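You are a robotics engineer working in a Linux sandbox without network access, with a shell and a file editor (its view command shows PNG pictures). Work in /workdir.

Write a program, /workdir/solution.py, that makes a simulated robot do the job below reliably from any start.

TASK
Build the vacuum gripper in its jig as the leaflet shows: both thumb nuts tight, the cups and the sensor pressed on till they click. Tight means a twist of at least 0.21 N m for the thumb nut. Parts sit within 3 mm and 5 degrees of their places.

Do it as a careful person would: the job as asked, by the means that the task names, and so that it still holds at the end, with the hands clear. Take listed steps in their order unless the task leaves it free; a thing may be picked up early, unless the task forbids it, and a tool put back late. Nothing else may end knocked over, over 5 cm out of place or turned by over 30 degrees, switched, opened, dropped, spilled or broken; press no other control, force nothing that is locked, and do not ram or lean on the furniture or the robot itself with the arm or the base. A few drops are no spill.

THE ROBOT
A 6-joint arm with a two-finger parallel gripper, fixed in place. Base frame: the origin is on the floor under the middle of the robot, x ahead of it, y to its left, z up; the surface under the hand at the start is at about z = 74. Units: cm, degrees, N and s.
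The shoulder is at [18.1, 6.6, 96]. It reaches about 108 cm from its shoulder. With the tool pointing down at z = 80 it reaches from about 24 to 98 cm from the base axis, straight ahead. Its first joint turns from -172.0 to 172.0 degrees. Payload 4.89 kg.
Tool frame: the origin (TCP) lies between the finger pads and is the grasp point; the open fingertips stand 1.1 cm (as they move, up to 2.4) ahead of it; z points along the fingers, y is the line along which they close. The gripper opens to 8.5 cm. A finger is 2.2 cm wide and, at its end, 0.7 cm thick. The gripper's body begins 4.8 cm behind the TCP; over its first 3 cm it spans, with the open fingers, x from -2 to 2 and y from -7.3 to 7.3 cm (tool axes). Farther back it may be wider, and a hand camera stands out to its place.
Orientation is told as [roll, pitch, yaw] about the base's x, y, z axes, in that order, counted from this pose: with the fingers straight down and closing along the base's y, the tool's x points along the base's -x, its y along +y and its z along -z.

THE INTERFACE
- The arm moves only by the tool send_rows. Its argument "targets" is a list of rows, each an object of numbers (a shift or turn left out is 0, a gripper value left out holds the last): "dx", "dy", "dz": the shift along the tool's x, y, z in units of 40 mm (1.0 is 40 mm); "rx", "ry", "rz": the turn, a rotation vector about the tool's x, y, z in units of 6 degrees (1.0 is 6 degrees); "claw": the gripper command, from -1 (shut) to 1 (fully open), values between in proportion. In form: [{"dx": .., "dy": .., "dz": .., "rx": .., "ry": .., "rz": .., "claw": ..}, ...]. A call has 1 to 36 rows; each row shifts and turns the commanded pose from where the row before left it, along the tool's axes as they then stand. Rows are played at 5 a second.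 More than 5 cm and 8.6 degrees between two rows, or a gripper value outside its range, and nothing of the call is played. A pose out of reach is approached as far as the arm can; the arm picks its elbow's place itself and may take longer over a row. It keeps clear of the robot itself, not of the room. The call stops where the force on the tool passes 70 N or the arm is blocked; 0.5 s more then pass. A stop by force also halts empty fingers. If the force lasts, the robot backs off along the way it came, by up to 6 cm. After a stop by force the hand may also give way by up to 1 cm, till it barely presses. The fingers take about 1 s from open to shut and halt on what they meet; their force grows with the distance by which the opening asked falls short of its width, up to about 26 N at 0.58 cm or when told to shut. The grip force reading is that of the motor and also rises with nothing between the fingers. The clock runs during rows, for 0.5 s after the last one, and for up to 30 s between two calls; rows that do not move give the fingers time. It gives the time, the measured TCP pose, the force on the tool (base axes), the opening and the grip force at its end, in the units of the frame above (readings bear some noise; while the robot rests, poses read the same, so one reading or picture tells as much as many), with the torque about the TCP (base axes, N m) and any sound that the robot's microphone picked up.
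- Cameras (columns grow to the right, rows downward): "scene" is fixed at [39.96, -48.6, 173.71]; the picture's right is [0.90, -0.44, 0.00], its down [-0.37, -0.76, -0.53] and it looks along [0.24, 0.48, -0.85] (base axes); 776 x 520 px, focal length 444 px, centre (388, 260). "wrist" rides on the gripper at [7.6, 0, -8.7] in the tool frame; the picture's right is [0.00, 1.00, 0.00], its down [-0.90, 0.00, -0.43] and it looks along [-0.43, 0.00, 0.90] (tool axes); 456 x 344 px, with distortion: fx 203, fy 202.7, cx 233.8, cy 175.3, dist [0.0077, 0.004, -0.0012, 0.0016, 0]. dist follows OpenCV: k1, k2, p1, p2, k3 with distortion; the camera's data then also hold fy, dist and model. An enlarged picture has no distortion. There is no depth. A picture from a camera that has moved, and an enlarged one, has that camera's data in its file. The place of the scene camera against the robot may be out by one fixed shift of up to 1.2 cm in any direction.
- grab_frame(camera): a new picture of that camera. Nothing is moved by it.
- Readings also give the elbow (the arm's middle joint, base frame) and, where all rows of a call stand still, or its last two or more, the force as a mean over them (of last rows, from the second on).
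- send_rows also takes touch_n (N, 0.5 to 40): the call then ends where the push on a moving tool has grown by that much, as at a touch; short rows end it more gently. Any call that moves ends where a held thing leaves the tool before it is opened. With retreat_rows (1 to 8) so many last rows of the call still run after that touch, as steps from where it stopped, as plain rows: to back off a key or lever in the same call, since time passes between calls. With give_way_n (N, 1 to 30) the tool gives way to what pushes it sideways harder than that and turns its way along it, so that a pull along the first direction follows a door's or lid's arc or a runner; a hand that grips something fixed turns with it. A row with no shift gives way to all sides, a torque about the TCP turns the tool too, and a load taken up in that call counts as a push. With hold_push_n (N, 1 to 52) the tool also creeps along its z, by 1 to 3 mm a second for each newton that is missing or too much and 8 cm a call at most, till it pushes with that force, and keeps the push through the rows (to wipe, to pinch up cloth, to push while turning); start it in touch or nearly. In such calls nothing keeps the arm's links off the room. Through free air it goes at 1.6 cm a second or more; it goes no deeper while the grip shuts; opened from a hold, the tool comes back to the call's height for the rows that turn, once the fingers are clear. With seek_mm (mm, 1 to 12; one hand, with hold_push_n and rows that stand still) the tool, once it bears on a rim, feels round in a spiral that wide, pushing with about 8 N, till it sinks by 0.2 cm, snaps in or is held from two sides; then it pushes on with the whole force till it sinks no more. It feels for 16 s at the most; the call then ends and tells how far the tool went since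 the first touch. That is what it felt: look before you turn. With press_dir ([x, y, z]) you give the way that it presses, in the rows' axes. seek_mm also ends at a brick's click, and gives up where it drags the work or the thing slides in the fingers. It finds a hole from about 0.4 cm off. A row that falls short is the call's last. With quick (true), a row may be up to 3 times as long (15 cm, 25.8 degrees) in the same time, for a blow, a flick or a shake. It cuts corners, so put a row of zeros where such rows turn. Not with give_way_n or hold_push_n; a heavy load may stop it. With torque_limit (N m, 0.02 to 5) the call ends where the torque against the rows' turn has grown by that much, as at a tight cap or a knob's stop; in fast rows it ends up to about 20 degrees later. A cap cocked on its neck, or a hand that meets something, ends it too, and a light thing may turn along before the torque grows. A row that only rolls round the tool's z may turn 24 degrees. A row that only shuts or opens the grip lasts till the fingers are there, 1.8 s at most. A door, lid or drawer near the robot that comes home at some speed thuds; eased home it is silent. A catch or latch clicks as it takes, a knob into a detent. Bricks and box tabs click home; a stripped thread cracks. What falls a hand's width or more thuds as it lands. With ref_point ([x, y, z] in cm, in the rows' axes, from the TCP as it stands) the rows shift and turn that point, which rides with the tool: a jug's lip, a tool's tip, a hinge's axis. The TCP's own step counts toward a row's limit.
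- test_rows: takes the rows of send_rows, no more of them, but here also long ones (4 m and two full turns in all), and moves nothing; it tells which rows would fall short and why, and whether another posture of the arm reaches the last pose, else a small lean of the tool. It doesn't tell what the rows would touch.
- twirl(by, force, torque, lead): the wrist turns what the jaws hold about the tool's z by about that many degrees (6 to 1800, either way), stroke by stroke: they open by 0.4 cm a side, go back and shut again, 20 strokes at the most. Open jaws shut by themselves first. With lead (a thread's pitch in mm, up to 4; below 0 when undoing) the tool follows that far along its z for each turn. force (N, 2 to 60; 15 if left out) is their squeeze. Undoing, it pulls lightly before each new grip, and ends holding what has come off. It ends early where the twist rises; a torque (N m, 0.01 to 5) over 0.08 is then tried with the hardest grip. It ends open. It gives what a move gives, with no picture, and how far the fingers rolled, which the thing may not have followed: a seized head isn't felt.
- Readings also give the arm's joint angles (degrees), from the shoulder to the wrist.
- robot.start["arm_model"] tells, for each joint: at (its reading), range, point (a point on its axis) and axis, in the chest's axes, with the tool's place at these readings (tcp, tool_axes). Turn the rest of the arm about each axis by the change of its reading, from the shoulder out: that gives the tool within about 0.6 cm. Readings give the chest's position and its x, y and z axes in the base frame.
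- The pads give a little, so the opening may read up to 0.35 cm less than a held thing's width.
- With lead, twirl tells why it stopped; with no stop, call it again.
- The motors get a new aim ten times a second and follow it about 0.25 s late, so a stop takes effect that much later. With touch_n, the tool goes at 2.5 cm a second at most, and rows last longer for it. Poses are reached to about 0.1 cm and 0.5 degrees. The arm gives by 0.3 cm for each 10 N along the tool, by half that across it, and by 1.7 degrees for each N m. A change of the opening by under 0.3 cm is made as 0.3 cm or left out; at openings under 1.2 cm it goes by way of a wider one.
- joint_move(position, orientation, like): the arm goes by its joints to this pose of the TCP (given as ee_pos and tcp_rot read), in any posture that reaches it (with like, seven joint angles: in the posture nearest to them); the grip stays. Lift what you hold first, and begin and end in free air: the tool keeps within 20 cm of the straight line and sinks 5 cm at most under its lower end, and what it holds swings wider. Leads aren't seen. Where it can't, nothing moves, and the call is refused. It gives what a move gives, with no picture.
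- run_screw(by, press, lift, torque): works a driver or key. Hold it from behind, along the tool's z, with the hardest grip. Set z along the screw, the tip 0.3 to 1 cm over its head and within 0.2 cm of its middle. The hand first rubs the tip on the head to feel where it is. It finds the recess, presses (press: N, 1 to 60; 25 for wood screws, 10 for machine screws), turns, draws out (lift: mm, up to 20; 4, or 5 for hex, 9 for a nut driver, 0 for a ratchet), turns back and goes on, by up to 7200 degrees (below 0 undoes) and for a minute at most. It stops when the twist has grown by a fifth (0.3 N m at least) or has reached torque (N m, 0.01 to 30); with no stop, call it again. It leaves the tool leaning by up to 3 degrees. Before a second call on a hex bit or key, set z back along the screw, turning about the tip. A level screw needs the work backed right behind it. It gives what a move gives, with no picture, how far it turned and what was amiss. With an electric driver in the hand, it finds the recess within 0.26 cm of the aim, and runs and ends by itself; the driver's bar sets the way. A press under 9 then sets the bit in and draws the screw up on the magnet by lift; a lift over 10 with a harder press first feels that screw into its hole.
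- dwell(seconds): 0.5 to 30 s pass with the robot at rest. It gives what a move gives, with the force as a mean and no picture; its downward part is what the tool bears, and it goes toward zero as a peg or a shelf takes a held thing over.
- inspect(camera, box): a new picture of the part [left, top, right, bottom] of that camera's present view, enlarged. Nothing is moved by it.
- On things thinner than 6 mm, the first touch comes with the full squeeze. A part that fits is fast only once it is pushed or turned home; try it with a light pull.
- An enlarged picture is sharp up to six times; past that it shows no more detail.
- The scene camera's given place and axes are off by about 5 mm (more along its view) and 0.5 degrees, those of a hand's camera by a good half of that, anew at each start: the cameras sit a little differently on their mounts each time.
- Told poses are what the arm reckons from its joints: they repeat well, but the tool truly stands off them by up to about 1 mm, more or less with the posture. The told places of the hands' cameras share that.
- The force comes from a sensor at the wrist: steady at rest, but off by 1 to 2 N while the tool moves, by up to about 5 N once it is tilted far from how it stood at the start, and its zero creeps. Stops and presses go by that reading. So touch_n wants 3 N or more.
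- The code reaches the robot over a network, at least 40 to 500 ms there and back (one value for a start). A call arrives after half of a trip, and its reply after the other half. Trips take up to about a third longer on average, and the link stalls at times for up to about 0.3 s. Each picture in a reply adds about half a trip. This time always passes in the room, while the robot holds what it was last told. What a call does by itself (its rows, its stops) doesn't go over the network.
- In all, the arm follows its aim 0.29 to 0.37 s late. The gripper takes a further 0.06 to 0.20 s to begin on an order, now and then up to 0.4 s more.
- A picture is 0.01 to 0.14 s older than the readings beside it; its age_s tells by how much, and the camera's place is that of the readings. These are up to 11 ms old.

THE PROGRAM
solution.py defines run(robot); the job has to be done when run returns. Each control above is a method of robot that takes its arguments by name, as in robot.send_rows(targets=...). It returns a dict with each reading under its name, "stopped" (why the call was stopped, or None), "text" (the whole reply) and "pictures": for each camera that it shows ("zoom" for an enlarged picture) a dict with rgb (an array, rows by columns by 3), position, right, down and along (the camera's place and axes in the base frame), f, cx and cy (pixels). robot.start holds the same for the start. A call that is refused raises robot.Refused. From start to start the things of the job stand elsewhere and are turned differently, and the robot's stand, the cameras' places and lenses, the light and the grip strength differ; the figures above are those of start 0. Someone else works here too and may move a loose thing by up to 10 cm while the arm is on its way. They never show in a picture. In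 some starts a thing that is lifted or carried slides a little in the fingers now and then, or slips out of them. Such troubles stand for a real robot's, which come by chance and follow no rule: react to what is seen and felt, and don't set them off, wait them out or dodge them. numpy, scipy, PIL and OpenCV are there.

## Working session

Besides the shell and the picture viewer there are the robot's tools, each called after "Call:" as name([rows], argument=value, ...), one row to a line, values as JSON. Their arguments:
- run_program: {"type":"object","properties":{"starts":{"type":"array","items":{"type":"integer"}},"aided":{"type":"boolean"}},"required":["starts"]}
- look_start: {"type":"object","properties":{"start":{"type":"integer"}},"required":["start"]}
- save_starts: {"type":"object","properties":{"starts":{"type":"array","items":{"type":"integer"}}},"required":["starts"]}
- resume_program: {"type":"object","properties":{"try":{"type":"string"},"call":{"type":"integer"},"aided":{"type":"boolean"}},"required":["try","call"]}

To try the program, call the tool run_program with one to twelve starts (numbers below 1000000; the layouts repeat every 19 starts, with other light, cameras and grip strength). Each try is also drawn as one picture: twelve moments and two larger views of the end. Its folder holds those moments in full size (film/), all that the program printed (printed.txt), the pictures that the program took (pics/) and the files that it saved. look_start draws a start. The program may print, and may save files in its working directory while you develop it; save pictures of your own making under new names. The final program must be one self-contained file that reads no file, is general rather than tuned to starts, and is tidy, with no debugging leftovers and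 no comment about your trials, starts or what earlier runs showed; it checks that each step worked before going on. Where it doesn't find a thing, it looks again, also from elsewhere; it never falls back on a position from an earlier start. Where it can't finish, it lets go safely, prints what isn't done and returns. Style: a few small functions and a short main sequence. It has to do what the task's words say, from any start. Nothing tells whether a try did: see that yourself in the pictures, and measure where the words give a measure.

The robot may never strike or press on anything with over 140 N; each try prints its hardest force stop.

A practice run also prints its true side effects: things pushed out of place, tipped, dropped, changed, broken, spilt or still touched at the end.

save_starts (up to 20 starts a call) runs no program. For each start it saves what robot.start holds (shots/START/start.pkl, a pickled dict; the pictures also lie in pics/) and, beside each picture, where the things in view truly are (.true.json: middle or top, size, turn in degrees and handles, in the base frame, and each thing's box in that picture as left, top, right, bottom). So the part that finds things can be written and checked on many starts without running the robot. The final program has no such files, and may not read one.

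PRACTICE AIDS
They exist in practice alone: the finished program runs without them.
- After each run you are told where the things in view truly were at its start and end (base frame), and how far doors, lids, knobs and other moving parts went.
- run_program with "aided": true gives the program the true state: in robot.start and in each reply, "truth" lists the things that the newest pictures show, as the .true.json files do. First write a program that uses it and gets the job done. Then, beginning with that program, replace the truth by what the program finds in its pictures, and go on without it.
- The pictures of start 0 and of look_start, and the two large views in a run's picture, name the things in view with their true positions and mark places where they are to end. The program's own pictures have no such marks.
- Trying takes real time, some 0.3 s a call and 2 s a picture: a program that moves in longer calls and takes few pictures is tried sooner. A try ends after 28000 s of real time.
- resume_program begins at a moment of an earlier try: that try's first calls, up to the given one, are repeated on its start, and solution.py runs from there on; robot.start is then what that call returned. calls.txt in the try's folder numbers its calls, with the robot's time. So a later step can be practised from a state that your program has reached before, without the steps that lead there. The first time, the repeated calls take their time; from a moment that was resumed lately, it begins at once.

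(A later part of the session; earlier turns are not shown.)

```bash
cd /workdir; cat dev/p4_arm.py; cat dev/dbg.py; cat dev/drop.py; cat dev/mkresume.sh dev/resume.py dev/sum.sh dev/story.sh
```

```text
# ---------------------------------------------------------------- the arm

SHOULDER = np.array([6, 0, 96])


class Setback(Exception):
    """Something went wrong; it may be tried again."""


class Defeat(Exception):
    """The job cannot be finished."""


def bearing(point):
    return np.degrees(np.arctan2(point[1], point[0] - SHOULDER[0]))


def outward(angle, point):
    """The turn that leans downward fingers away from the robot."""
    return turn(z=bearing(point)) @ turn(y=-angle) @ turn(z=-bearing(point))


def lean_and_yaw(pose):
    """The hand's lean as a rotation vector, and its yaw as the last joint can take it."""
    lean = -rotvec(righting(pose @ DOWN))
    ahead = bearing(wrist_joints(pose)[-1])
    return np.r_[lean, ahead + wrap(heading(turn(*-lean) @ pose @ DOWN) - ahead)]


def wrist_joints(pose):
    """The middles of the wrist's three housings, from the hand back to the forearm."""
    last = pose[:3, 3] - 24.2 * pose[:3, 2]
    azimuth = np.radians(bearing(last)) - np.arcsin(13.3 / max(norm((last - SHOULDER)[:2]), 13.3))
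    side = np.array([-np.sin(azimuth), np.cos(azimuth), 0])
    link = np.cross(side, pose[:3, 2])
    middle = last + 10 * link / norm(link)
    return np.array([last, middle, middle - 13.3 * side])


def in_reach(pose, limit=80.8):
    forearm_end = wrist_joints(pose)[-1]
    return 18 < norm(forearm_end - SHOULDER) < limit and abs(lean_and_yaw(pose)[3] - bearing(forearm_end)) < 150


def raised(pose, z):
    """The pose at another height, drawn in toward the robot if it has to be."""
    pose = shift(z=z - pose[2, 3]) @ pose
    while norm(wrist_joints(pose)[-1] - SHOULDER) > 80.8:
        pose = shift(*apply(turn(z=bearing(pose[:3, 3])), [-.5, 0, 0])) @ pose
    return pose


def between(start, goal, step):
    """Poses along the straight way, both ends included."""
    a, b = (np.r_[pose[:3, 3], lean_and_yaw(pose)] for pose in (start, goal))
    count = int(max(norm((b - a)[:3]) / step, (norm((b - a)[3:6]) + abs((b - a)[6])) / 8)) + 1
    return [shift(*v[:3]) @ turn(*v[3:6]) @ turn(z=v[6]) @ DOWN for v in np.linspace(a, b, count + 1)]


def row(start, goal):
    change = inv(start) @ goal
    return dict(zip(('dx', 'dy', 'dz', 'rx', 'ry', 'rz'), map(float, np.r_[change[:3, 3] / 4, rotvec(change) / 6])))


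def claw(opening):
    return dict(claw=float(np.clip(2 * opening / WIDE - 1, -1, 1)))


class Arm:
    """The robot's controls in terms of poses. load is the part in the fingers, posed in the tool frame."""

    def __init__(self, robot):
        self.robot, self.load, self.sounds = robot, None, []
        self.read(robot.start)
        exact = self.pose.copy()
        exact[:3, :3] = Rotation.from_matrix(np.transpose(robot.start['arm_model']['tool_axes'])).as_matrix()
        self.lens = robot.start['pictures']['wrist']
        self.mount, self.correction = inv(exact) @ camera_pose(self.lens), np.eye(4)

    def read(self, reply):
        roll, pitch, yaw = reply['tcp_rot']
        self.pose = shift(*reply['ee_pos']) @ turn(z=yaw) @ turn(y=pitch) @ turn(x=roll) @ DOWN
        self.opening, self.force = reply['width'], np.array(reply['contact_force'])
        self.sounds += [text for text in reply['text'].splitlines() if text.startswith('heard')]
        return reply

    @property
    def held(self):
        """The load as it stands in the room."""
        return Thing(self.load.kind, self.pose @ self.load.pose)

    def play(self, rows, **options):
        """Plays rows; True if they ran to their end. Only rows that feel their way are expected to stop."""
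        for first in range(0, len(rows), 36):
            load, before = self.load, self.opening
            stopped = self.read(self.robot.send_rows(targets=rows[first:first + 36], **options))['stopped']
            lost = self.opening < .3 or 'left the tool' in str(stopped)
            if load and (lost or self.opening < before - .45):
                self.load = None if lost else load
                raise Setback(f'the {load.kind} slipped')
            if stopped and not options:
                raise Setback(f'the arm was stopped: {stopped}')
            if stopped:
                return False
        return True

    def move(self, *poses, step=3.5, opening=None, **options):
        """Moves straight from pose to pose, with a pause at each corner."""
        rows = []
        for start, goal in zip((self.pose, *poses), poses):
            way = between(start, goal, step)
            rows += [{}] * bool(rows) + [row(a, b) for a, b in zip(way, way[1:])]
        if opening:
            rows[0].update(claw(opening))
        return self.play(rows, **options)

    def rise(self, height, step=1.0, **options):
        return self.move(shift(z=height) @ self.pose, step=step, **options)

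    def settle(self, goal):
        for tolerance in (.04, .05, .06, .08, .1):
            self.move(goal, step=1)
            if norm((self.pose - goal)[:2, 3]) < tolerance and norm(rotvec(inv(goal) @ self.pose)) < 9 * tolerance:
                return

    def relax(self):
        """Takes the push off the tool."""
        if self.force[2] > 3:
            self.rise(.04 * self.force[2])

    def grip(self, opening):
        self.read(self.robot.send_rows(targets=[claw(opening)]))

    def release(self):
        self.load = None
        self.grip(self.opening + 1.2)

    def picture(self, left=0, top=0, right=1, bottom=1):
        """A part of the wrist camera's view, given in shares of its width and height."""
        height, width = self.lens['rgb'].shape[:2]
        box = [int(round(edge)) for edge in (left * width, top * height, right * width, bottom * height)]
        picture = self.robot.inspect(camera='wrist', box=box)['pictures']['zoom']
        return View(picture, self.pose @ self.mount, self.correction, hand_at(self.pose, self.opening))

    def look(self, points, margin):
        """An enlarged picture that takes in the points."""
        lens = self.lens
        q = apply(inv(self.pose @ self.mount @ self.correction), points)
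        depth, size = q[:, 2:].clip(3), np.array(lens['rgb'].shape[1::-1])
        shares = (q[:, :2] / depth * lens['f'] + [lens['cx'], lens['cy']]) / size
        pad = margin * lens['f'] / depth / size
        low, high = (shares - pad).min(0).clip(0, 1), (shares + pad).max(0).clip(0, 1)
        span = max((high - low).max(), 1 / 6)
        low = ((low + high - span) / 2).clip(0, 1 - span)
        return self.picture(*low, *(low + span))


# ======== DEV ONLY
import time,os,pickle,traceback,warnings;warnings.simplefilter('ignore')
np.set_printoptions(precision=2,suppress=True,linewidth=200)
LOG=open('log.txt','w');NP=[0];DEPTH=[0];T0=time.time();ARM=[None]
def log(*a): print(' '*DEPTH[0]+' '.join(map(str,a)),file=LOG,flush=True)
def ps(T): return '(%.2f %.2f %.2f|%.1f %.1f %.1f)'%(*T[:3,3],*Rotation.from_matrix(T[:3,:3]).as_euler('xyz',degrees=True))
def sh(x):
    if isinstance(x,Thing): return '%s%s m%.2f'%(x.kind,ps(x.pose),x.merit)
    if isinstance(x,Grasp): return 'G%s o%.1f %s s%.2f'%(ps(x.pose@DOWN),x.opening,x.final,x.score)
    if isinstance(x,Step): return '%s@%s'%(x.kind,x.x)
    if isinstance(x,np.ndarray): return ps(x) if x.shape==(4,4) else str(x) if x.size<7 else ''
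    if isinstance(x,(list,tuple)): return ' '.join(sh(y) for y in x)
    if isinstance(x,float): return '%.2f'%x
    return str(x) if isinstance(x,(str,int,bool,np.bool_,type(None))) else ''
def draw(view,things,tag):
    im=cv2.resize(((view.image[:,:,::-1].clip(0,255)/255.)**.8*255).astype(np.uint8),None,fx=1.5,fy=1.5,interpolation=cv2.INTER_CUBIC)
    for k,(t,o) in enumerate(things):
        U=view.outline(t,o)[1]
        for u in U: cv2.circle(im,tuple(np.round(((u+.5)*1.5-.5)*8).astype(int).tolist()),8,[(0,0,255),(255,0,255),(0,255,255)][k%3],-1,cv2.LINE_AA,3)
        if len(things)>1 and len(U): cv2.putText(im,'%s %.2f'%(t.kind,t.merit),tuple((U.min(0)*1.5).astype(int).tolist()),0,.45,(0,255,255))
    NP[0]+=1;cv2.imwrite('d%03d_%s.jpg'%(NP[0],tag),im);return 'd%03d'%NP[0]
def trace(owner,name,quiet=False):
    f=getattr(owner,name) if owner else globals()[name]
    def g(*a,**k):
        if not quiet: log('>',name,sh(a),'t%.0f r%.0f'%(ARM[0].time,time.time()-T0))
        DEPTH[0]+=1
        try: r=f(*a,**k)
        except Exception as e:
            DEPTH[0]-=1
            if not getattr(e,'seen',0): log('!!',name,repr(e));e.seen=1
            raise
        DEPTH[0]-=1
        if r is not None: log('<',name,sh(r))
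        return r
    setattr(owner,name,g) if owner else globals().__setitem__(name,g)
SKIP=('time','ee_pos','tcp_rot','contact_force','wrist_torque','width','gripper_force','joint angles','elbow','chest position','chest axes','mean force')
_read=Arm.read;NC=[-1]
def read(self,o):
    ARM[0]=self;self.time=o['time'];r=_read(self,o);NC[0]+=1
    ex=[l.replace('the force on the tool changed by as much as was asked','TOUCH').split('; the commanded')[0] for l in o['text'].split('\n') if l and l.split(':')[0] not in SKIP and not l.startswith('joints allow')]
    log('.',NC[0],ps(self.pose@DOWN),'F%s w%.2f t%.1f'%(self.force,self.opening,o['time']),ex or '');return r
Arm.read=read
_pic=Arm.picture
def picture(self,*a): NC[0]+=1;return _pic(self,*a)
Arm.picture=picture
def wrapfit(name):
    f=globals()[name]
    def g(views,thing,*a,**k):
        old=thing.pose;r=f(views,thing,*a,**k)
        import sys
        who=sys._getframe(1).f_code.co_name
        if who not in('identify','<lambda>','find_jig','fit_again'):
            a=a[name=='fit_again':];others=a[1] if len(a)>1 else ();axes=a[3] if len(a)>3 else np.eye(4)
            d=inv(axes)[:3,:3]@(thing.middle-apply(old,thing.shape.middle));q=inv(axes)[:3,:3]@rotvec(thing.pose@inv(old))
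            log('fit',who,thing.kind,'%.2f'%r,'d',d,q.round(1),ps(thing.pose),draw(views[-1],[(thing,others)],who+'_'+thing.kind))
        return r
    globals()[name]=g
wrapfit('fit');wrapfit('fit_again')
QUIET=[0]
_upd=Table.update
def update(self,view):
    old=list(self.loose);_upd(self,view);new=[p for p in self.loose if p not in old]
    log('update',draw(view,[(p,[]) for p in new],'update'),'+',sh(new),'-',sh([p for p in old if p not in self.loose and not any(q.kind==p.kind and norm(q.middle-p.middle)<.6 for q in new)]))
Table.update=update
for n in('survey','calibrate','examine','take','put_down','scan_jig','lay_flat','drag_clear'): trace(Table,n)
for n in('plan_grasp','plan_rest'): trace(Table,n,True)
for n in('do','line_up','lower','press_home','screw_down','seen_at_seat','finish_in_place','press_top','square_up','recover'): trace(None,n)
trace(None,'height',True);trace(None,'shows_paint',True);trace(None,'is_upside_down',True);trace(None,'make_room')
_cal=Table.calibrate
def calibrate(self,s):
    _cal(self,s);log('corr',ps(self.arm.correction),'jig',ps(self.jig.pose),'leaflet',ps(self.fixtures[-1].pose));[log(sh(p)) for p in self.loose]
Table.calibrate=calibrate
_do=do
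def do(table,step):
    pickle.dump(dict(call=NC[0],corr=table.arm.correction,mount=table.arm.mount,level=table.level,stack=table.stack,done=table.done,**{k:[(t.kind,t.pose,t.merit) for t in getattr(table,k)] for k in('fixtures','loose')}),open('state%02d.pkl'%table.done,'wb'))
    return _do(table,step)

# ======== DEV ONLY: practice drops
import random
DROP=dict(phase=None,now=None,kinds=KINDS,left=0)
RNG=[None];TRUTH=[[]]
NAMES=dict(flange='flange',gasket='gasket',manifold='manifold',ejector='ejector',filter='filter',beam='beam',stem='stem',keeper='keeper',nut='nut',cup='suction cup',sensor='sensor')
_play=Arm.play
def play(self,rows,**o):
    if self.load and DROP['left'] and DROP['phase']==DROP['now'] and any(any(k!='claw' for k in r) for r in rows):
        if DROP['skip']>0: DROP['skip']-=1;return _play(self,rows,**o)
        k=RNG[0].randrange(min(len(rows),30));rows=[dict(r) for r in rows[:k+2]];rows[k].update(claw(self.opening+1.5))
        kind=self.load.kind;self.load=None;DROP['left']-=1
        self.read(self.robot.send_rows(targets=rows+[{}]));log('DROPPED',kind,DROP['phase'],'row',k,ps(self.pose@DOWN))
        self.grip(0);DROP['kind']=kind;choose();raise Setback('test drop')
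    return _play(self,rows,**o)
Arm.play=play
def choose():
    DROP['phase']=RNG[0].choice(['carry','carry','carry','settle']);DROP['skip']=RNG[0].choice([0,1,1]) if DROP['phase']=='carry' else 0
def phase(owner,name):
    f=getattr(owner,name)
    def g(*a,**k):
        DROP['now']=name
        try: return f(*a,**k)
        finally: DROP['now']=None
    setattr(owner,name,g)
phase(Table,'carry');phase(Arm,'settle')
_do2=do
def do(table,step):
    if not RNG[0]:
        RNG[0]=random.Random(SEED+int(table.jig.pose[0,3]*1000))
        insp=table.arm.robot.inspect
        class R:
            def __init__(s,r): s.r=r
            def __getattr__(s,n): return getattr(s.r,n)
            def inspect(s,**k):
                o=s.r.inspect(**k);TRUTH[0]=o.get('truth') or [];return o
        table.arm.robot=R(table.arm.robot)
    if table.done>=STOP: raise Defeat('test over')
    DROP['left']=TIMES*(step.kind in DROP['kinds']);DROP['kind']=None;choose()
    try: _do2(table,step);log('RESULT ok',sh(step),DROP['left'])
    except Defeat as e:
        log('RESULT FAILED',sh(step),e)
        if not is_round(step.kind): raise
        withdraw(table)
_upd2=Table.update
def update(self,view):
    _upd2(self,view)
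    if DROP.get('kind'):
        t=[(x['centre'],x['tilt'],x['yaw']) for x in TRUTH[0] if NAMES[DROP['kind']] in x['name']]
        if t: log('truth',DROP['kind'],t)
Table.update=update
if QUICK_NUT:
    _sd=screw_down
    def screw_down(table,nut):
        r=table.arm.robot
        class Q:
            def __getattr__(s,n): return getattr(r,n)
            def twirl(s,**k):
                o=dict(r.twirl(**dict(k,by=400)));log('keys',[k for k in o if k not in SKIP]);o['text']+='\ntorque asked for';o['fingers rolled']=2000;return o
        table.arm.robot=Q()
        try: return _sd(table,nut)
        finally: table.arm.robot=r
#!/bin/bash
# dev/mkresume.sh run step stop [extra files] -> solution.py that resumes
cd /workdir
python3 -c "
import base64;print('STATE=%r;STEP,STOP=$2,$3'%base64.b64encode(open('runs/$1/state%02d.pkl'%$2,'rb').read()))" > tmp/cfg2.py
shift 3; dev/build.sh "$@" tmp/cfg2.py dev/resume.py

# ======== DEV ONLY: resume at a step of an earlier run (needs FROM, STEP, STOP)
def run(robot):
    import base64;st=pickle.loads(base64.b64decode(STATE))
    arm=Arm.__new__(Arm);arm.robot,arm.load,arm.sounds=robot,None,[];arm.read(robot.dwell(seconds=.5))
    arm.lens=robot.grab_frame(camera='wrist')['pictures']['wrist'];arm.mount,arm.correction=st['mount'],st['corr']
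    table=Table(arm);table.level,table.stack,table.done=st['level'],st['stack'],st['done']
    for k in('fixtures','loose'):
        for kind,pose,merit in st[k]: t=Thing(kind,pose);t.merit=merit;getattr(table,k).append(t)
    table.jig=table.fixtures[0]
    try:
        recover(table)
        if finish_in_place(table,STEPS[STEP]): table.done+=1
        for step in STEPS[table.done:STOP]: do(table,step);table.done+=1
        print('ok')
    except (Setback,Defeat) as e: print('Stopped',e)
    withdraw(table)
#!/bin/bash
# dev/sum.sh 012 -> setbacks with context
for d in /workdir/runs/$1_*; do echo "== $(basename $d) $(grep -c 'since the first touch' $d/log.txt) seeks; $(grep '^> do' $d/log.txt | tail -1)"; grep -n -B${2:-1} -E '!!|< is_home False' $d/log.txt | cut -c1-${3:-170} | head -${4:-24}; done
#!/bin/bash
# dev/story.sh run from to : compact story of takes
sed -n "$2,$3p" /workdir/runs/$1/log.txt | grep -E "< examine|fit measure|fit sight_load|< take|plan_rest|!!|is_upside_down True|DROPPED|truth|> (survey|scan_jig|make_room|lay_flat|press_top|screw_down)|< finish" | awk '
/truth/{ if (nt++<0) next; sub(/ *truth [a-z]* /,"T "); print substr($0,1,TW); next }
{sub(/^ */,""); gsub(/fit /,""); gsub(/ d \[[^]]*\] \[[^]]*\]/,""); gsub(/Setback/,""); printf "%s; ", $0} /plan_rest|!!|take True/{print ""}' TW=${4:-0} | grep -v '^$' | sed 's/-0\.0/0/g; s/ 0\.0/ 0/g; s/|0\.0/|0/g; s/< examine /E /g; s/measure [a-z]*/M/g; s/sight_load [a-z]*/L/g; s/< plan_rest/R/g; s/< take //g; s/< is_upside_down True/UPS/g' | tr -d '\r'
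```

```bash
cd /workdir; cat dev/p3_find.py
```

```text
# ---------------------------------------------------------------- finding things in pictures

# Each paint's ranges of log(red / green), log(blue / green) and log(green / the table's green).
PAINTS = dict(table=(-9, -.33, -.42, -.02, -9, 9), violet=(-.42, .3, .5, 9, -9, 9), navy=(-9, -.42, .35, 9, -9, 9),
              sky=(-1.2, -.28, .1, .55, -.9, 9), grey=(-.3, .25, -.25, .25, -.55, 9), black=(-.45, .3, -.3, .3, -9, -.35),
              red=(.6, 9, -.45, .6, -9, 9), orange=(.38, 1.3, -9, -.4, -9, 9), yellow=(-.2, .35, -9, -.5, -9, 9),
              brass=(-9, .4, -9, -.45, -9, 9))
PAINT_OF = dict(keeper='red', manifold='navy', beam='grey', flange='grey', gasket='black', sensor='orange',
                cup='sky', stem='brass', ejector='yellow', filter='grey', nut='black')
# For each fixture and part that is built in, the parts that cannot be told from it by their paint.
LOOKS_LIKE = dict(jig='flange filter beam', nest='manifold filter', racks='gasket filter nut', rests='filter nut',
                  flange='filter beam nut', studs='filter beam sensor', gasket='nut', manifold='cup',
                  ejector='filter stem', filter='beam', stem='sensor')
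UNKNOWN = .4


def paints(view):
    """A mask for each paint."""
    logs = np.log(view.image.clip(0) + 3)
    red, blue, light = logs[..., 0] - logs[..., 1], logs[..., 2] - logs[..., 1], logs[..., 1]
    green = (red < -.4) & (blue > -.5) & (blue < .05)
    if green.any():
        blue, light = blue - np.median(blue[green]) - .2, light - np.median(light[green])
    masks = {name: (red > a) & (red < b) & (blue > c) & (blue < d) & (light > e) & (light < f)
             for name, (a, b, c, d, e, f) in PAINTS.items()}
    masks['mirror'] = masks['table'] & (light < -.6)
    return masks


def paint_mask(masks, kind):
    """Where a part of the kind may show: the sensor has a steel body, and a nut's gloss mirrors the table."""
    return masks[PAINT_OF[kind]] | masks[dict(sensor='grey', nut='mirror').get(kind, PAINT_OF[kind])]


def blobs(mask, least):
    """The patches of at least so many pixels, the largest first, each as its pixels."""
    count, labels, stats, _ = cv2.connectedComponentsWithStats(mask.astype(np.uint8))
    order = sorted(range(1, count), key=lambda i: -stats[i, cv2.CC_STAT_AREA])
    return [np.argwhere(labels == i)[:, ::-1] for i in order if stats[i, cv2.CC_STAT_AREA] >= least]


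def match(view, mask, guesses, span):
    """Slides each guess by up to span to where its silhouette covers the mask best; returns them, the best first."""
    middle, size = guesses[0].middle, guesses[0].shape.size
    scale = np.clip(14 / size[1], 2.5, 9)
    slide = int(span * scale) + 1
    half = int((.6 * norm(size) + size[2] / 2 + .5) * scale) + slide
    above = Camera(shift(*view.eye) @ turn(x=180), scale * (view.eye[2] - middle[2]), 0, (2 * half + 1,) * 2)
    above.centre = half - above.project(middle)
    pixels = view.project(above.on_level(np.dstack(np.indices(above.size)[::-1]), middle[2])).astype(np.float32)
    plan = cv2.remap(mask.astype(np.float32), pixels[..., 0], pixels[..., 1], cv2.INTER_LINEAR, borderValue=UNKNOWN)
    for guess in guesses:
        inside = above.silhouette([guess])[slide:-slide, slide:-slide].astype(np.float32)
        border = cv2.dilate(inside, np.ones((5, 5))) - inside
        scores = cv2.matchTemplate(plan, inside / (inside.sum() + 1) - border / (border.sum() + 1), cv2.TM_CCORR)
        _, guess.merit, _, (column, row) = cv2.minMaxLoc(scores)
        guess.pose = shift((column - slide) / scale, (slide - row) / scale) @ guess.pose
    return sorted(guesses, key=lambda guess: -guess.merit)


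def postures(kind):
    """The ways that a part may rest: for each a list of its turns, and how much less likely it is than upright."""
    if is_round(kind):
        lying = [turn(z=yaw) @ turn(y=dict(stem=95, cup=88).get(kind, 90)) for yaw in range(0, 360, 15)]
        return [([np.eye(4)], 0), (lying, .1)] + [([turn(x=180)], .08)] * (kind in ('cup', 'nut', 'sensor'))
    rolls = (0, -33, 33, 90) if kind == 'keeper' else (0,)
    step = 3 if is_long(kind) else 5
    return [([turn(z=yaw) @ turn(x=roll) for yaw in range(0, 180, step)], .1 * bool(roll)) for roll in rolls]


def lift_onto(view, thing, solids):
    """Slides the thing up its line of sight till it is no longer sunk in what stands there."""
    ray = view.eye - thing.middle
    if clearance(thing, solids, .1) < -min(thing.shape.size[2] / 8, .2):
        while clearance(thing, solids, .1) < -.02:
            thing.pose = shift(*(ray * .1 / ray[2])) @ thing.pose


def level_seen(view, pixel, level, solids):
    """The height at which the pixel's line of sight first meets one of the solids, or else the table."""
    points = line(view.eye, view.on_level(pixel, level), .1)
    met = np.any([thing.distance(points) < 0 for thing in solids], axis=0)
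    return points[met, 2].max(initial=level)


def fit_propped(views, part, level, others):
    """Tries whether a part that fits badly lies aslant or on something; returns by how much it then fits better."""
    sight, before = views[0].eye - part.middle, support(views, part, others)
    angles = (0,) if is_round(part.kind) else (0, -15, 15, -35, 35)
    tilts = {(0, 0, 0, *part.pose[:3, axis] * angle * (1, .6)[axis]) for axis in (0, 1) for angle in angles}
    lifts = shifts(sight / sight[2], np.arange(level - part.wires[:, 2].min(), 7, 1.2 if is_round(part.kind) else 2))
    guess, spread = copy.copy(part), [.5, .5, 1, 10, 10, 5]
    if before < .75 and sum(len(view.outline(part, others)[0]) for view in views) > 40:
        fit_again(views, guess, [lift + turned for lift in lifts for turned in tilts], spread, others, .5)
        after = fit(views, guess, spread, others)
        if after > max(.6, before + .12) and guess.wires[:, 2].min() > level - .5:
            part.pose = guess.pose
            return after - before
    return 0


def covers(view, part, pixels):
    """Which of the pixels the part accounts for."""
    return view.silhouette([part], int(.25 * view.scale(part)) + 1)[pixels[:, 1], pixels[:, 0]]


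def identify(view, mask, kind, pixels, level, fixed):
    """The part of this kind that explains a patch best."""
    size, solids = SHAPES[kind].size, [thing for thing in fixed if thing.kind != 'leaflet']
    top = level_seen(view, pixels.mean(0), level, solids)
    best = Thing(kind, np.eye(4))
    levels = [level] + [z for z in (top, top + 5)[:2 - is_round(kind)] if top > level + 1.5 and z < view.eye[2] - 10]
    for z, (turns, doubt) in itertools.product(levels, postures(kind)):
        patch = view.on_level(pixels, z + min(size) / 2)
        spot, span = np.r_[patch.mean(0)[:2], z], np.clip(np.ptp(patch, axis=0).max() / 2, size[0] / 3 + 1.5, 11)
        parts = match(view, mask, [resting(kind, rotation, spot) for rotation in turns], span)
        for part in parts[:6 if is_round(kind) else 1]:
            if part.merit > max(.4, best.merit - 1 + doubt):
                lift_onto(view, part, solids)
                part.merit += fit([view], part, [.3, .3, .01, .01, .01, 6], fixed, .4) - doubt
                part.merit -= .3 * (1 - covers(view, part, pixels).mean())
                best = max(best, part, key=lambda part: part.merit)
    if best.merit > .6 and not is_round(kind):
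        best.merit += fit_propped([view], best, level, fixed)
    return best


def camouflage(view, kind, fixed, grow, beyond):
    """Where a part of the kind could not be told from the hand or from what is fixed there, the jig first."""
    studs = [Thing('studs', thing.pose) for thing in fixed if thing.kind == 'flange']
    for thing in (fixed[0], Thing('nest', fixed[0].pose), *fixed[1:], *studs, view.hand):
        alike = thing.kind in (kind, 'leaflet', 'hand') or kind in LOOKS_LIKE.get(thing.kind, '')
        beyond = beyond | view.silhouette([thing], grow) if alike else beyond & ~view.silhouette([thing])
    return beyond


def detect(view, level, fixed, kinds):
    """What may be loose parts of these kinds in a picture; level is the table's height, fixed all else that may show."""
    masks, scale = paints(view), view.f / (view.eye[2] - level)
    grow, table = int(.25 * scale) + 1, np.zeros(view.size[::-1], np.uint8)
    patches = blobs(masks['table'], 1000)
    if patches:
        cv2.fillConvexPoly(table, cv2.convexHull(np.vstack(patches).astype(np.int32)), 1)
    found = []
    for kind in filter(kinds.__contains__, PAINT_OF):
        unknown = camouflage(view, kind, fixed, grow, table == 0)
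        unknown |= view.silhouette([part for part in found if part.kind != 'stem'], grow)
        mask = np.where(unknown, UNKNOWN, paint_mask(masks, kind))
        least = (.12 if kind in ('sensor', 'nut') else .25) * min(SHAPES[kind].size[:2].prod(), 30) * scale ** 2
        for pixels in blobs(masks[PAINT_OF[kind]] & ~unknown, least):
            while len(pixels) > least:
                part = identify(view, mask, kind, pixels, level, fixed)
                left = pixels[~covers(view, part, pixels)]
                if part.merit < 1.05 or len(pixels) - len(left) < least:
                    break
                part.merit += min(scale, 25) / 100
                found.append(part)
                pixels, mask[view.silhouette([part], grow)] = left, UNKNOWN
    return found


def are_rivals(part, other):
    """Whether two findings fill the same space. A flat part may well lie on a round one."""
    if is_round(part.kind) != is_round(other.kind) and min(part.merit, other.merit) > 1.5:
        return False
    return other.distance(part.middle) < .4 or norm(other.middle - part.middle) < 1 or clearance(part, [other], .1) < -.1


def merge(known, found):
    """Of rival findings, keeps the best seen."""
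    kept = []
    for part in sorted(known + found, key=lambda part: -part.merit):
        if not any(are_rivals(part, other) for other in kept):
            kept.append(part)
    return kept


def is_gone(view, part):
    """Whether the picture shows bare table where the part was."""
    if not view.inside(view.project(part.middle)):
        return False
    shadow, masks = view.silhouette([part]), paints(view)
    paint = masks[PAINT_OF[part.kind]][view.silhouette([part], int(.3 * view.scale(part)) + 1)]
    return (masks['table'] & ~masks['mirror'])[shadow].mean() > .55 and paint.sum() < .3 * shadow.sum()


def shows_paint(view, part, others):
    """How well the part's paint fills its top and sides in the picture."""
    points = apply(part.pose, np.vstack([at_levels(rim(solid, .3), line(*solid[2:4], .2)) for solid in part.shape.solids]))
    points = points + (part.middle - points) * .12
    points = points[view.inside(view.project(points))]
    points = points[~view.hidden(points, [view.hand, *others], 0)]
    columns, rows = view.project(points).astype(int).T
    return paint_mask(paints(view), part.kind)[rows, columns].sum() / (len(points) + 1)


def is_upside_down(view, cartridge):
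    """A cartridge's two dark O-rings lie near its foot."""
    eye = apply(inv(cartridge.pose), view.eye)
    angles = np.arctan2(eye[1], eye[0]) + np.linspace(-.7, .7, 9)
    levels = np.arange(.3, 1.45, .04)
    dips = []
    for z in (levels, 3.1 - levels):
        points = apply(cartridge.pose, at_levels(.6 * np.c_[np.cos(angles), np.sin(angles)], z))
        green = np.median(view.colours(view.project(points).reshape(len(z), -1, 2))[..., 1], axis=1)
        dips.append(1 - green.min() / np.median(green))
    return dips[1] > max(.25, 2 * dips[0])


def find_jig(view, level):
    masks = paints(view)
    for pixels in blobs(cv2.morphologyEx(masks['violet'].astype(np.uint8), cv2.MORPH_CLOSE, np.ones((3, 3))), 300)[:3]:
        spot = view.on_level(pixels.mean(0), level + 2) - [0, 0, 2]
        jig = match(view, ~masks['table'], [resting('jig', turn(z=yaw), spot) for yaw in range(45, 136, 3)], 3)[0]
        if fit([view], jig, [1, 1, .01, .01, .01, 3], reach=.5) > .6:
            return jig


def offsets_alone(view, jig, others):
    """How far the jig's edge points are off in one view, found by fitting the whole jig to that view alone."""
    nest = match(view, paints(view)['violet'], [Thing('nest', jig.pose)], 3)[0]
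    alone = Thing('jig', nest.pose)
    fit([view], alone, [1, 1, .8, .01, .01, 2], others, .6)
    motion = np.r_[alone.middle - jig.middle, rotvec(alone.pose @ inv(jig.pose))]
    return edge_equations(view, jig, others, .1)[0] @ motion


def fit_camera(views, jig, others, correction):
    """Fits the jig's pose and the camera's true seat on its mount to several views; returns the correction."""
    spread, moved = np.array([3, 3, 1, .001, .001, 10, .3, .3, .3, .5, .5, .5]), np.zeros(12)
    for span in (1, *np.geomspace(.4, .05, 9)):
        own, camera, offsets, weights = all_equations(views, jig, others, span)
        if not moved.any():
            offsets = np.concatenate([offsets_alone(view, jig, others) for view in views])
        step = solve(np.c_[own, camera], offsets, weights, span / 4, moved, spread)
        nudge(jig, step[:6])
        correction = correction @ shift(*step[6:9]) @ turn(*step[9:])
        moved += step
        for view in views:
            view.pose = view.told @ correction
    return correction


def find_leaflet(views, jig):
    """The leaflet leans back behind the jig; its outline is sought against the table, without its print."""
    blanks = [copy.copy(view) for view in views]
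    for view in blanks:
        view.image = cv2.GaussianBlur(np.dstack([paints(view)['table'].astype(np.float32) * 50] * 3), (0, 0), 1)
    guesses = [Thing('leaflet', jig.pose @ shift(x, y) @ turn(z=-90) @ turn(y=-61))
               for x in (-10, -5, 0, 5, 10) for y in (-16, -21)]
    return max(guesses, key=lambda guess: fit(blanks, guess, [4, 4, .01, .01, .01, 8], reach=4))
```

```bash
cd /workdir; cat dev/p1_shapes.py; cat dev/p2_vision.py
```

```text
"""Builds the vacuum gripper in its jig.

Lengths are in cm and angles in degrees. A pose is a 4x4 matrix in the base frame. A part's own frame
has its origin under the middle of its foot, x along its length and z up.
"""
import contextlib
import copy
import functools
import itertools
from collections import namedtuple

import cv2
import numpy as np
from scipy.spatial.transform import Rotation

inv, norm = np.linalg.inv, np.linalg.norm


# ---------------------------------------------------------------- poses and shapes

def shift(x=0.0, y=0.0, z=0.0):
    pose = np.eye(4)
    pose[:3, 3] = x, y, z
    return pose


def turn(x=0.0, y=0.0, z=0.0):
    """The turn by a rotation vector."""
    pose = np.eye(4)
    pose[:3, :3] = Rotation.from_rotvec([x, y, z], degrees=True).as_matrix()
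    return pose


def rotvec(pose):
    return Rotation.from_matrix(pose[:3, :3]).as_rotvec(degrees=True)


def apply(pose, points):
    return np.asarray(points, float) @ pose[:3, :3].T + pose[:3, 3]


def heading(pose):
    return np.degrees(np.arctan2(pose[1, 0], pose[0, 0]))


def tilt(pose):
    return np.degrees(np.arccos(np.clip(pose[2, 2], -1, 1)))


def righting(pose):
    """The least turn that stands the pose upright."""
    axis = np.cross(pose[:3, 2], [0, 0, 1])
    return turn(*axis / max(norm(axis), 1e-9) * tilt(pose))


def wrap(angle, period=360):
    return (angle + period / 2) % period - period / 2


def box(x, y, z0, z1, length, width, edges='tbv'):
    """A solid; edges names those that show in a picture: t(op), b(ottom), v(ertical)."""
    return (x, y, z0, z1, length / 2, width / 2, 0), edges


def rod(x, z0, z1, radius, edges='tbv', y=0):
    return (x, y, z0, z1, 0, 0, radius), edges


def ring(x, z, radius, y=0):
    """A circle that shows but has no bulk, such as the rim of a hole."""
    return rod(x, z, z, radius, 't', y)


def pair(make, *places):
    return [make(side * x) for x in places for side in (-1, 1)]


def rim(solid, spacing):
    """Points all round a solid's ground plan, the first one again at the end."""
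    x, y, _, _, hx, hy, r = solid
    if r:
        angles = np.linspace(0, 2 * np.pi, 4 * int(np.clip(1.6 * r / spacing, 4, 12)) + 1)
        return np.c_[x + r * np.cos(angles), y + r * np.sin(angles)]
    corners = np.array([[-hx, -hy], [hx, -hy], [hx, hy], [-hx, hy], [-hx, -hy]]) + [x, y]
    return np.vstack([line(a, b, spacing)[:-1] for a, b in zip(corners, corners[1:])] + [corners[0]])


def line(a, b, spacing):
    return np.linspace(a, b, int(norm(np.subtract(a, b)) / spacing) + 2)


def at_levels(plan, levels):
    return np.vstack([np.c_[plan, np.full(len(plan), z)] for z in levels])


class Shape:
    """Upright boxes and rods."""

    def __init__(self, pieces):
        self.pieces = pieces
        self.solids = np.array([solid for solid, _ in pieces if solid[3] > solid[2]], float)
        self.hulls = [at_levels(rim(s, .4 if s[6] else 99), s[2:4]) for s in self.solids]
        self.wires = np.vstack([at_levels(rim(s, .7), s[2:4]) for s in self.solids] +
                               [at_levels(rim(s, 99), line(s[2], s[3], .7)) for s in self.solids])
        low, high = self.wires.min(0), self.wires.max(0)
        self.corners = np.array(list(itertools.product(*zip(low, high))))
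        self.middle, self.size = (low + high) / 2, high - low

    def distance(self, points):
        """How far each point is outside the shape; negative inside."""
        s, p = self.solids, points[..., None, :]
        qx, qy = abs(p[..., 0] - s[:, 0]) - s[:, 4], abs(p[..., 1] - s[:, 1]) - s[:, 5]
        flat = np.hypot(qx.clip(0), qy.clip(0)) + np.maximum(qx, qy).clip(max=0) - s[:, 6]
        return np.maximum(flat, np.maximum(s[:, 2] - p[..., 2], p[..., 2] - s[:, 3])).min(-1)

    def edges(self, eye, spacing):
        """Points on the edges and on the outline as seen from the eye, and their tangents."""
        lines = []
        for solid, which in self.pieces:
            x, y, z0, z1, _, _, r = solid
            lines += [at_levels(rim(solid, spacing), [z]) for z, letter in ((z1, 't'), (z0, 'b')) if letter in which]
            posts = rim(solid, 99)[:4]
            if r:
                aside = np.arccos(min(1, r / np.hypot(eye[0] - x, eye[1] - y)))
                angles = np.arctan2(eye[1] - y, eye[0] - x) + np.array([-aside, aside])
                posts = np.c_[x + r * np.cos(angles), y + r * np.sin(angles)]
            lines += [line((*post, z0), (*post, z1), spacing) for post in posts if 'v' in which]
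        starts, ends = np.vstack([points[:-1] for points in lines]), np.vstack([points[1:] for points in lines])
        return (starts + ends) / 2, (ends - starts) / norm(ends - starts, axis=1)[:, None]


STUD, BORE, STEMS = 3.4, 1.7, (-12, -8.2, 8.2, 12)
CARTRIDGE = [rod(0, .1, 2.96, .6, 'bv'), ring(0, 3.1, .5), rod(0, 0, 3.1, .48, '')]
NEST = [box(0, 0, .84, 1.97, 13.15, 7.97), ring(0, 1.97, 2.25), *pair(lambda x: box(x, 0, .84, 6.25, 1.55, 2.75), 10.08),
        *pair(lambda x: box(x, 0, 1.97, 2.57, 1.35, 4.07, 't'), 5.655), *pair(lambda x: ring(x, 2.68, .464), 5.73),
        *[piece for x in (-3.615, 3.615) for side in (-1, 1) for piece in
          (box(x, side * 3.21, 1.97, 2.57, 2.02, 1.255, 't'), ring(x, 2.68, .464, side * 3.286))]]
SHAPES = {name: Shape(pieces) for name, pieces in dict(
    jig=[box(0, 0, 0, .84, 28.8, 10.9, 't'), *NEST],
    nest=NEST,
    racks=[box(-27.5, -3.4, 0, 1.2, 16, 3), box(-27.5, -3.4, 0, .7, 18.6, 1.5),
           box(-27.5, 3.7, 0, 1.2, 16.8, 3.4), box(-27.5, 3.7, 0, .7, 19.4, 1.5)],
    rests=[box(-20.5, -11, 0, .4, 10, 1.2), *pair(lambda x: box(x - 20.5, -11, 0, 1, .8, 4.5), 5),
           box(36.5, 4, 0, .4, 5.6, 1.2), *pair(lambda x: box(x + 36.5, 4, 0, 1, .8, 6.2), 2.8)],
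    leaflet=[box(14.85, 0, -.3, 0, 29.7, 42, 't')],
    flange=[rod(0, 0, 1, 2.2, ''), box(0, 0, 1, 2.38, 9.6, 4.8),
            *pair(lambda x: rod(x, 2.38, 8.85, .4, 'bv'), STUD), *pair(lambda x: ring(x, 9, .3), STUD)],
    studs=pair(lambda x: rod(x, 2.38, 9, .4), STUD),
    gasket=[box(0, 0, 0, .3, 9.58, 4.78, 'tb'), box(0, 0, .3, .3, 4.43, 1.4, 't'),
            *pair(lambda x: ring(x, .3, .472), STUD)],
    manifold=[box(0, 0, 0, 2.6, 9.57, 4.76), *pair(lambda x: box(x, 0, .7, 1.9, 1.1, 1.2, ''), 5.35),
              ring(0, 2.6, .65), *pair(lambda x: ring(x, 2.6, .65), BORE), *pair(lambda x: ring(x, 2.6, .478), STUD)],
    ejector=CARTRIDGE,
    filter=CARTRIDGE,
    beam=[box(0, 0, 0, 1.2, 27, 3.6), ring(0, 1.2, .65), *pair(lambda x: ring(x, 1.2, .65), BORE),
          *pair(lambda x: ring(x, 1.2, .425), STUD), *[ring(x, 1.2, .82) for x in STEMS]],
    stem=[rod(0, .03, .86, .795), rod(0, .86, 3.2, .6, 'bv'), rod(0, 3.2, 3.6, .5, 't'),
          rod(0, 3.6, 4.2, .4, 'v'), ring(0, 4.35, .3)],
    keeper=[box(0, 0, 0, .6, 27, 2.8), ring(0, .6, .475), *pair(lambda x: ring(x, .6, .425), STUD),
            *[ring(x, .6, .64) for x in STEMS]],
    nut=[rod(0, 0, .4, .8, 'bv'), ring(0, 0, .43), rod(0, .45, 1.43, 1.38), ring(0, 1.5, .43)],
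    cup=[rod(0, 0, 1, .9, 'bv'), rod(0, 1.3, 1.5, 1.3, 'b'), rod(0, 1, 2.4, 1.05, ''), rod(0, 2.35, 2.4, 1.4, 't')],
    sensor=[rod(0, 0, .55, .45, ''), rod(0, .55, 2.43, .9), rod(0, 2.43, 3.05, .85, 'tv')],
).items()}

# The leaflet's steps. x: the place along the jig; z: the height of the part's foot over the table when it is home;
# entry: how far above home the part first meets the others.
Step = namedtuple('Step', 'kind x z entry')
STEPS = [Step('flange', 0, 1.0, 1.1), Step('gasket', 0, 3.4, 6.6), Step('manifold', 0, 3.7, 6.3),
         Step('ejector', -BORE, 4.3, 2.0), Step('filter', 0, 4.3, 2.0), Step('ejector', BORE, 4.3, 2.0),
         Step('beam', 0, 6.3, 3.7), *[Step('stem', x, 6.6, .9) for x in STEMS], Step('keeper', 0, 7.5, 3.45),
         Step('nut', -STUD, 8.1, 1.9), Step('nut', STUD, 8.1, 1.9), *[Step('cup', x, 10.2, .75) for x in STEMS],
         Step('sensor', 0, 7.6, .5)]


@functools.lru_cache
def stack_shape(count):
    """The parts of the first so many steps, put together."""
    return Shape([((x + step.x, y, z0 + step.z, z1 + step.z, *rest), edges) for step in STEPS[:count]
                  for (x, y, z0, z1, *rest), edges in SHAPES[step.kind].pieces])


class Thing:
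    def __init__(self, kind, pose, shape=None):
        self.kind, self.pose, self.shape, self.merit = kind, pose, shape or SHAPES[kind], 0

    @property
    def wires(self):
        return apply(self.pose, self.shape.wires)

    @property
    def middle(self):
        return apply(self.pose, self.shape.middle)

    @property
    def corners(self):
        return apply(self.pose, self.shape.corners)

    def distance(self, points):
        return self.shape.distance(apply(inv(self.pose), points))

    def nearest(self, points, enough):
        """The least distance of the points, up to enough."""
        corners = self.corners
        near = ((points > corners.min(0) - enough) & (points < corners.max(0) + enough)).all(-1)
        return self.distance(points[near]).min(initial=enough)


def clearance(thing, others, enough=2.0):
    """The least gap between the thing and the others, up to enough; negative where they overlap."""
    wires, least = thing.wires, enough
    low, high = wires.min(0) - enough, wires.max(0) + enough
    for other in others:
        corners = other.corners
        if (corners.max(0) > low).all() and (corners.min(0) < high).all():
            least = min(least, other.nearest(wires, enough), thing.nearest(other.wires, enough))
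    return least


def is_round(kind):
    return SHAPES[kind].size[0] < 4


def is_long(kind):
    return SHAPES[kind].size[0] > 20


def resting(kind, rotation, spot):
    """The thing so turned, with its middle over the spot and its lowest point level with it."""
    thing = Thing(kind, rotation)
    thing.pose = shift(*(spot - np.r_[thing.middle[:2], thing.wires[:, 2].min()])) @ rotation
    return thing


# ---------------------------------------------------------------- the hand

DOWN = turn(y=180)
WIDE = 8.5


def finger_tip(opening):
    """How far the fingertips stand ahead of the TCP: they swing forward as they shut."""
    return min(np.sqrt(5.72 ** 2 - (opening / 2 - .47) ** 2) - 3.22, 2.42)


@functools.lru_cache
def hand_shape(opening):
    tip, half = finger_tip(opening), opening / 2
    pieces = [box(0, 0, -10.5, -4.8, 4, 8.6), rod(0, -30, -10.3, 4.2), box(-4.2, 0, -12.3, -8.4, 2.6, 4),
              box(7, 0, -12.5, -8.4, 5.6, 2.8)]
    for side in (-1, 1):
        pieces += [box(0, side * (half + .37), tip - 3.8, tip, 2.2, .74),
                   box(0, side * (half + .7), tip - 3.8, tip - .6, 1.4, 1.4),
                   box(0, side * (half + 1.5), tip - 6, tip - 3.8, 3, 3),
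                   box(0, side * (half / 2 + 2.9), -9.5, tip - 5.5, 3.6, 4.9)]
    return Shape(pieces)


def hand_at(pose, opening):
    return Thing('hand', pose, hand_shape(round(opening, 1)))


# ---------------------------------------------------------------- measuring in pictures

def camera_pose(picture):
    pose = shift(*picture['position'])
    pose[:3, :3] = Rotation.from_matrix(np.c_[picture['right'], picture['down'], picture['along']]).as_matrix()
    return pose


class Camera:
    def __init__(self, pose, f, centre, size):
        self.pose, self.f, self.centre, self.size = pose, f, centre, np.array(size)

    @property
    def eye(self):
        return self.pose[:3, 3]

    def project(self, points):
        q = apply(inv(self.pose), points)
        return q[..., :2] / q[..., 2:].clip(.1) * self.f + self.centre

    def on_level(self, pixels, z):
        """Where the pixels' lines of sight meet a level plane."""
        rays = ((pixels - self.centre) / self.f) @ self.pose[:3, :2].T + self.pose[:3, 2]
        return self.eye + rays * (z - self.eye[2]) / rays[..., 2:].clip(max=-.1)

    def inside(self, pixels, margin=3):
        return ((pixels > margin) & (pixels < self.size - margin - 1)).all(-1)

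    def scale(self, thing):
        """Pixels to the cm at the thing."""
        return self.f / norm(thing.middle - self.eye)

    def silhouette(self, things, grow=0):
        mask = np.zeros(self.size[::-1], np.uint8)
        for thing in things:
            for hull in thing.shape.hulls:
                hull = apply(thing.pose, hull)
                hull = hull[(hull - self.eye) @ self.pose[:3, 2] > .5]
                if len(hull):
                    pixels = cv2.convexHull(np.round(self.project(hull) * 8).astype(np.int32))
                    cv2.fillConvexPoly(mask, pixels, 1, shift=3)
        return cv2.dilate(mask, np.ones((2 * grow + 1,) * 2)) > 0


class View(Camera):
    """An undistorted picture, and the hand that shows in it; told is the camera's pose before its correction."""

    def __init__(self, picture, told, correction, hand):
        self.told, self.hand = told, hand
        self.image = cv2.GaussianBlur(picture['rgb'].astype(np.float32), (0, 0), .8)
        centre = np.array([picture['cx'], picture['cy']]) - .5
        super().__init__(self.told @ correction, picture['f'], centre, self.image.shape[1::-1])

    def colours(self, pixels):
        pixels = pixels.astype(np.float32)
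        return cv2.remap(self.image, pixels[..., 0], pixels[..., 1], cv2.INTER_CUBIC, borderMode=cv2.BORDER_REPLICATE)

    def hidden(self, points, things, margin):
        """Which points have one of the things between them and the camera."""
        rays = self.eye - points
        steps = points[:, None] + rays[:, None] * np.geomspace(.004, .75, 48)[:, None]
        hidden = np.zeros(steps.shape[:2], bool)
        for thing in things:
            corners = thing.corners
            near = ((steps > corners.min(0) - .2) & (steps < corners.max(0) + .2)).all(-1)
            hidden[near] |= thing.distance(steps[near]) < margin
        return hidden.any(1)

    def outline(self, thing, others):
        """The thing's visible edge points, their pixels and their normals in the picture."""
        spacing = np.clip(8 / self.scale(thing), .1, .4)
        points, tangents = thing.shape.edges(apply(inv(thing.pose), self.eye), spacing)
        points, ahead = apply(thing.pose, points), apply(thing.pose, points + .01 * tangents)
        keep = self.inside(self.project(points))
        keep[keep] = ~self.hidden(points[keep], [thing], -.012)
        keep[keep] = ~self.hidden(points[keep], [self.hand], .08) & ~self.hidden(points[keep], others, -.012)
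        pixels = self.project(points[keep])
        along = self.project(ahead[keep]) - pixels
        return points[keep], pixels, np.c_[-along[:, 1], along[:, 0]] / norm(along, axis=1)[:, None].clip(1e-9)

    def contrast(self, pixels, normals, reach):
        """The colour gradient across each edge point, in half pixels from -reach to reach."""
        steps = np.arange(-reach - .5, reach + .6, .5)
        across = pixels[:, None] + normals[:, None] * steps[:, None]
        profile = sum(self.colours(across + side * normals[:, None, ::-1] * [-1, 1]) for side in (-1, 0, 1)) / 3
        return norm(profile[:, 2:] - profile[:, :-2], axis=2)

    def offsets(self, pixels, normals, reach):
        """How many pixels the nearest strong edge is off along each normal, and a weight for it."""
        g = self.contrast(pixels, normals, reach + .5)
        steps = np.arange(-reach, reach + .1, .5)
        before, at, after = g[:, :-2], g[:, 1:-1], g[:, 2:]
        score = np.sqrt(at) * (at > before) * (at >= after) * np.exp(-(steps / reach) ** 2)
        best = np.arange(len(g)), score.argmax(1)
        before, at, after = before[best], at[best], after[best]
        fine = .25 * np.clip((before - after) / (before - 2 * at + after - 1e-6), -1, 1)
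        return steps[best[1]] + fine, np.clip((at - 1.5) / 6, 0, 1) * (score[best] > 0)


def edge_equations(view, thing, others, reach):
    """Weighted equations for a small motion (shift, turn about its middle) of the thing, and for one of the camera."""
    points, pixels, normals = view.outline(thing, others)
    if not len(points):
        return np.zeros((0, 6)), np.zeros((0, 6)), np.zeros(0), np.zeros(0)
    q = apply(inv(view.pose), points)
    scale = view.f / q[:, 2].mean()
    reach = max(2, round(reach * scale))
    offsets, weights = view.offsets(pixels, normals, reach)
    slope = np.c_[normals, -(normals * q[:, :2]).sum(1) / q[:, 2]] * view.f / q[:, 2:]
    world = slope @ view.pose[:3, :3].T
    own = np.c_[world, np.radians(np.cross(points - thing.middle, world))]
    return own / scale, -np.c_[slope, np.radians(np.cross(q, slope))] / scale, offsets / scale, weights


def all_equations(views, thing, others, reach):
    return map(np.concatenate, zip(*[edge_equations(view, thing, others, reach) for view in views]))


def solve(rows, offsets, weights, tolerance, moved, spread):
    """A robust least-squares step; spread tells how far each unknown is expected to move in all."""
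    step = np.zeros(rows.shape[1])
    for _ in range(6):
        w = weights / (1 + ((offsets - rows @ step) / tolerance) ** 2) / (4 * tolerance) ** 2
        step = np.linalg.solve(rows.T @ (rows * w[:, None]) + np.diag(spread ** -2.0),
                               rows.T @ (w * offsets) - moved / spread ** 2)
    return step


def nudge(thing, step):
    middle = thing.middle
    thing.pose = shift(*(middle + step[:3])) @ turn(*step[3:]) @ shift(*-middle) @ thing.pose


def fit(views, thing, spread, others=(), reach=.3, axes=np.eye(4)):
    """Moves the thing till its edges lie on those of the pictures; returns the share of them that do.

    spread is the expected error of its shift and turn about the given axes."""
    basis, moved = np.kron(np.eye(2), axes[:3, :3]), np.zeros(6)
    for span in np.geomspace(reach, .04, 6):
        rows, _, offsets, weights = all_equations(views, thing, others, span)
        step = solve(rows @ basis, offsets, weights, span / 4, moved, np.array(spread, float))
        nudge(thing, basis @ step)
        moved += step
    return support(views, thing, others)


def fit_again(views, thing, moves, spread, others=(), reach=.3, axes=np.eye(4)):
    """Fits the thing; unless it fits well, does so also after each of the moves and keeps a clearly better fit."""
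    guesses = [copy.copy(thing) for _ in moves]
    first = best = fit(views, thing, spread, others, reach, axes)
    for guess, move in zip(guesses if first < .88 else (), moves):
        nudge(guess, np.kron(np.eye(2), axes[:3, :3]) @ move)
        share = fit(views, guess, spread, others, reach, axes)
        if share > max(best, first + .08):
            thing.pose, best = guess.pose, share
    return best


def shifts(direction, distances):
    return [np.r_[np.multiply(direction, distance), 0, 0, 0] for distance in distances]


def support(views, thing, others=()):
    _, _, offsets, weights = all_equations(views, thing, others, .12)
    limit = max(.04, 1.2 / min(view.scale(thing) for view in views))
    return float((weights * (abs(offsets) < limit)).sum() / max(len(offsets), 20))
```

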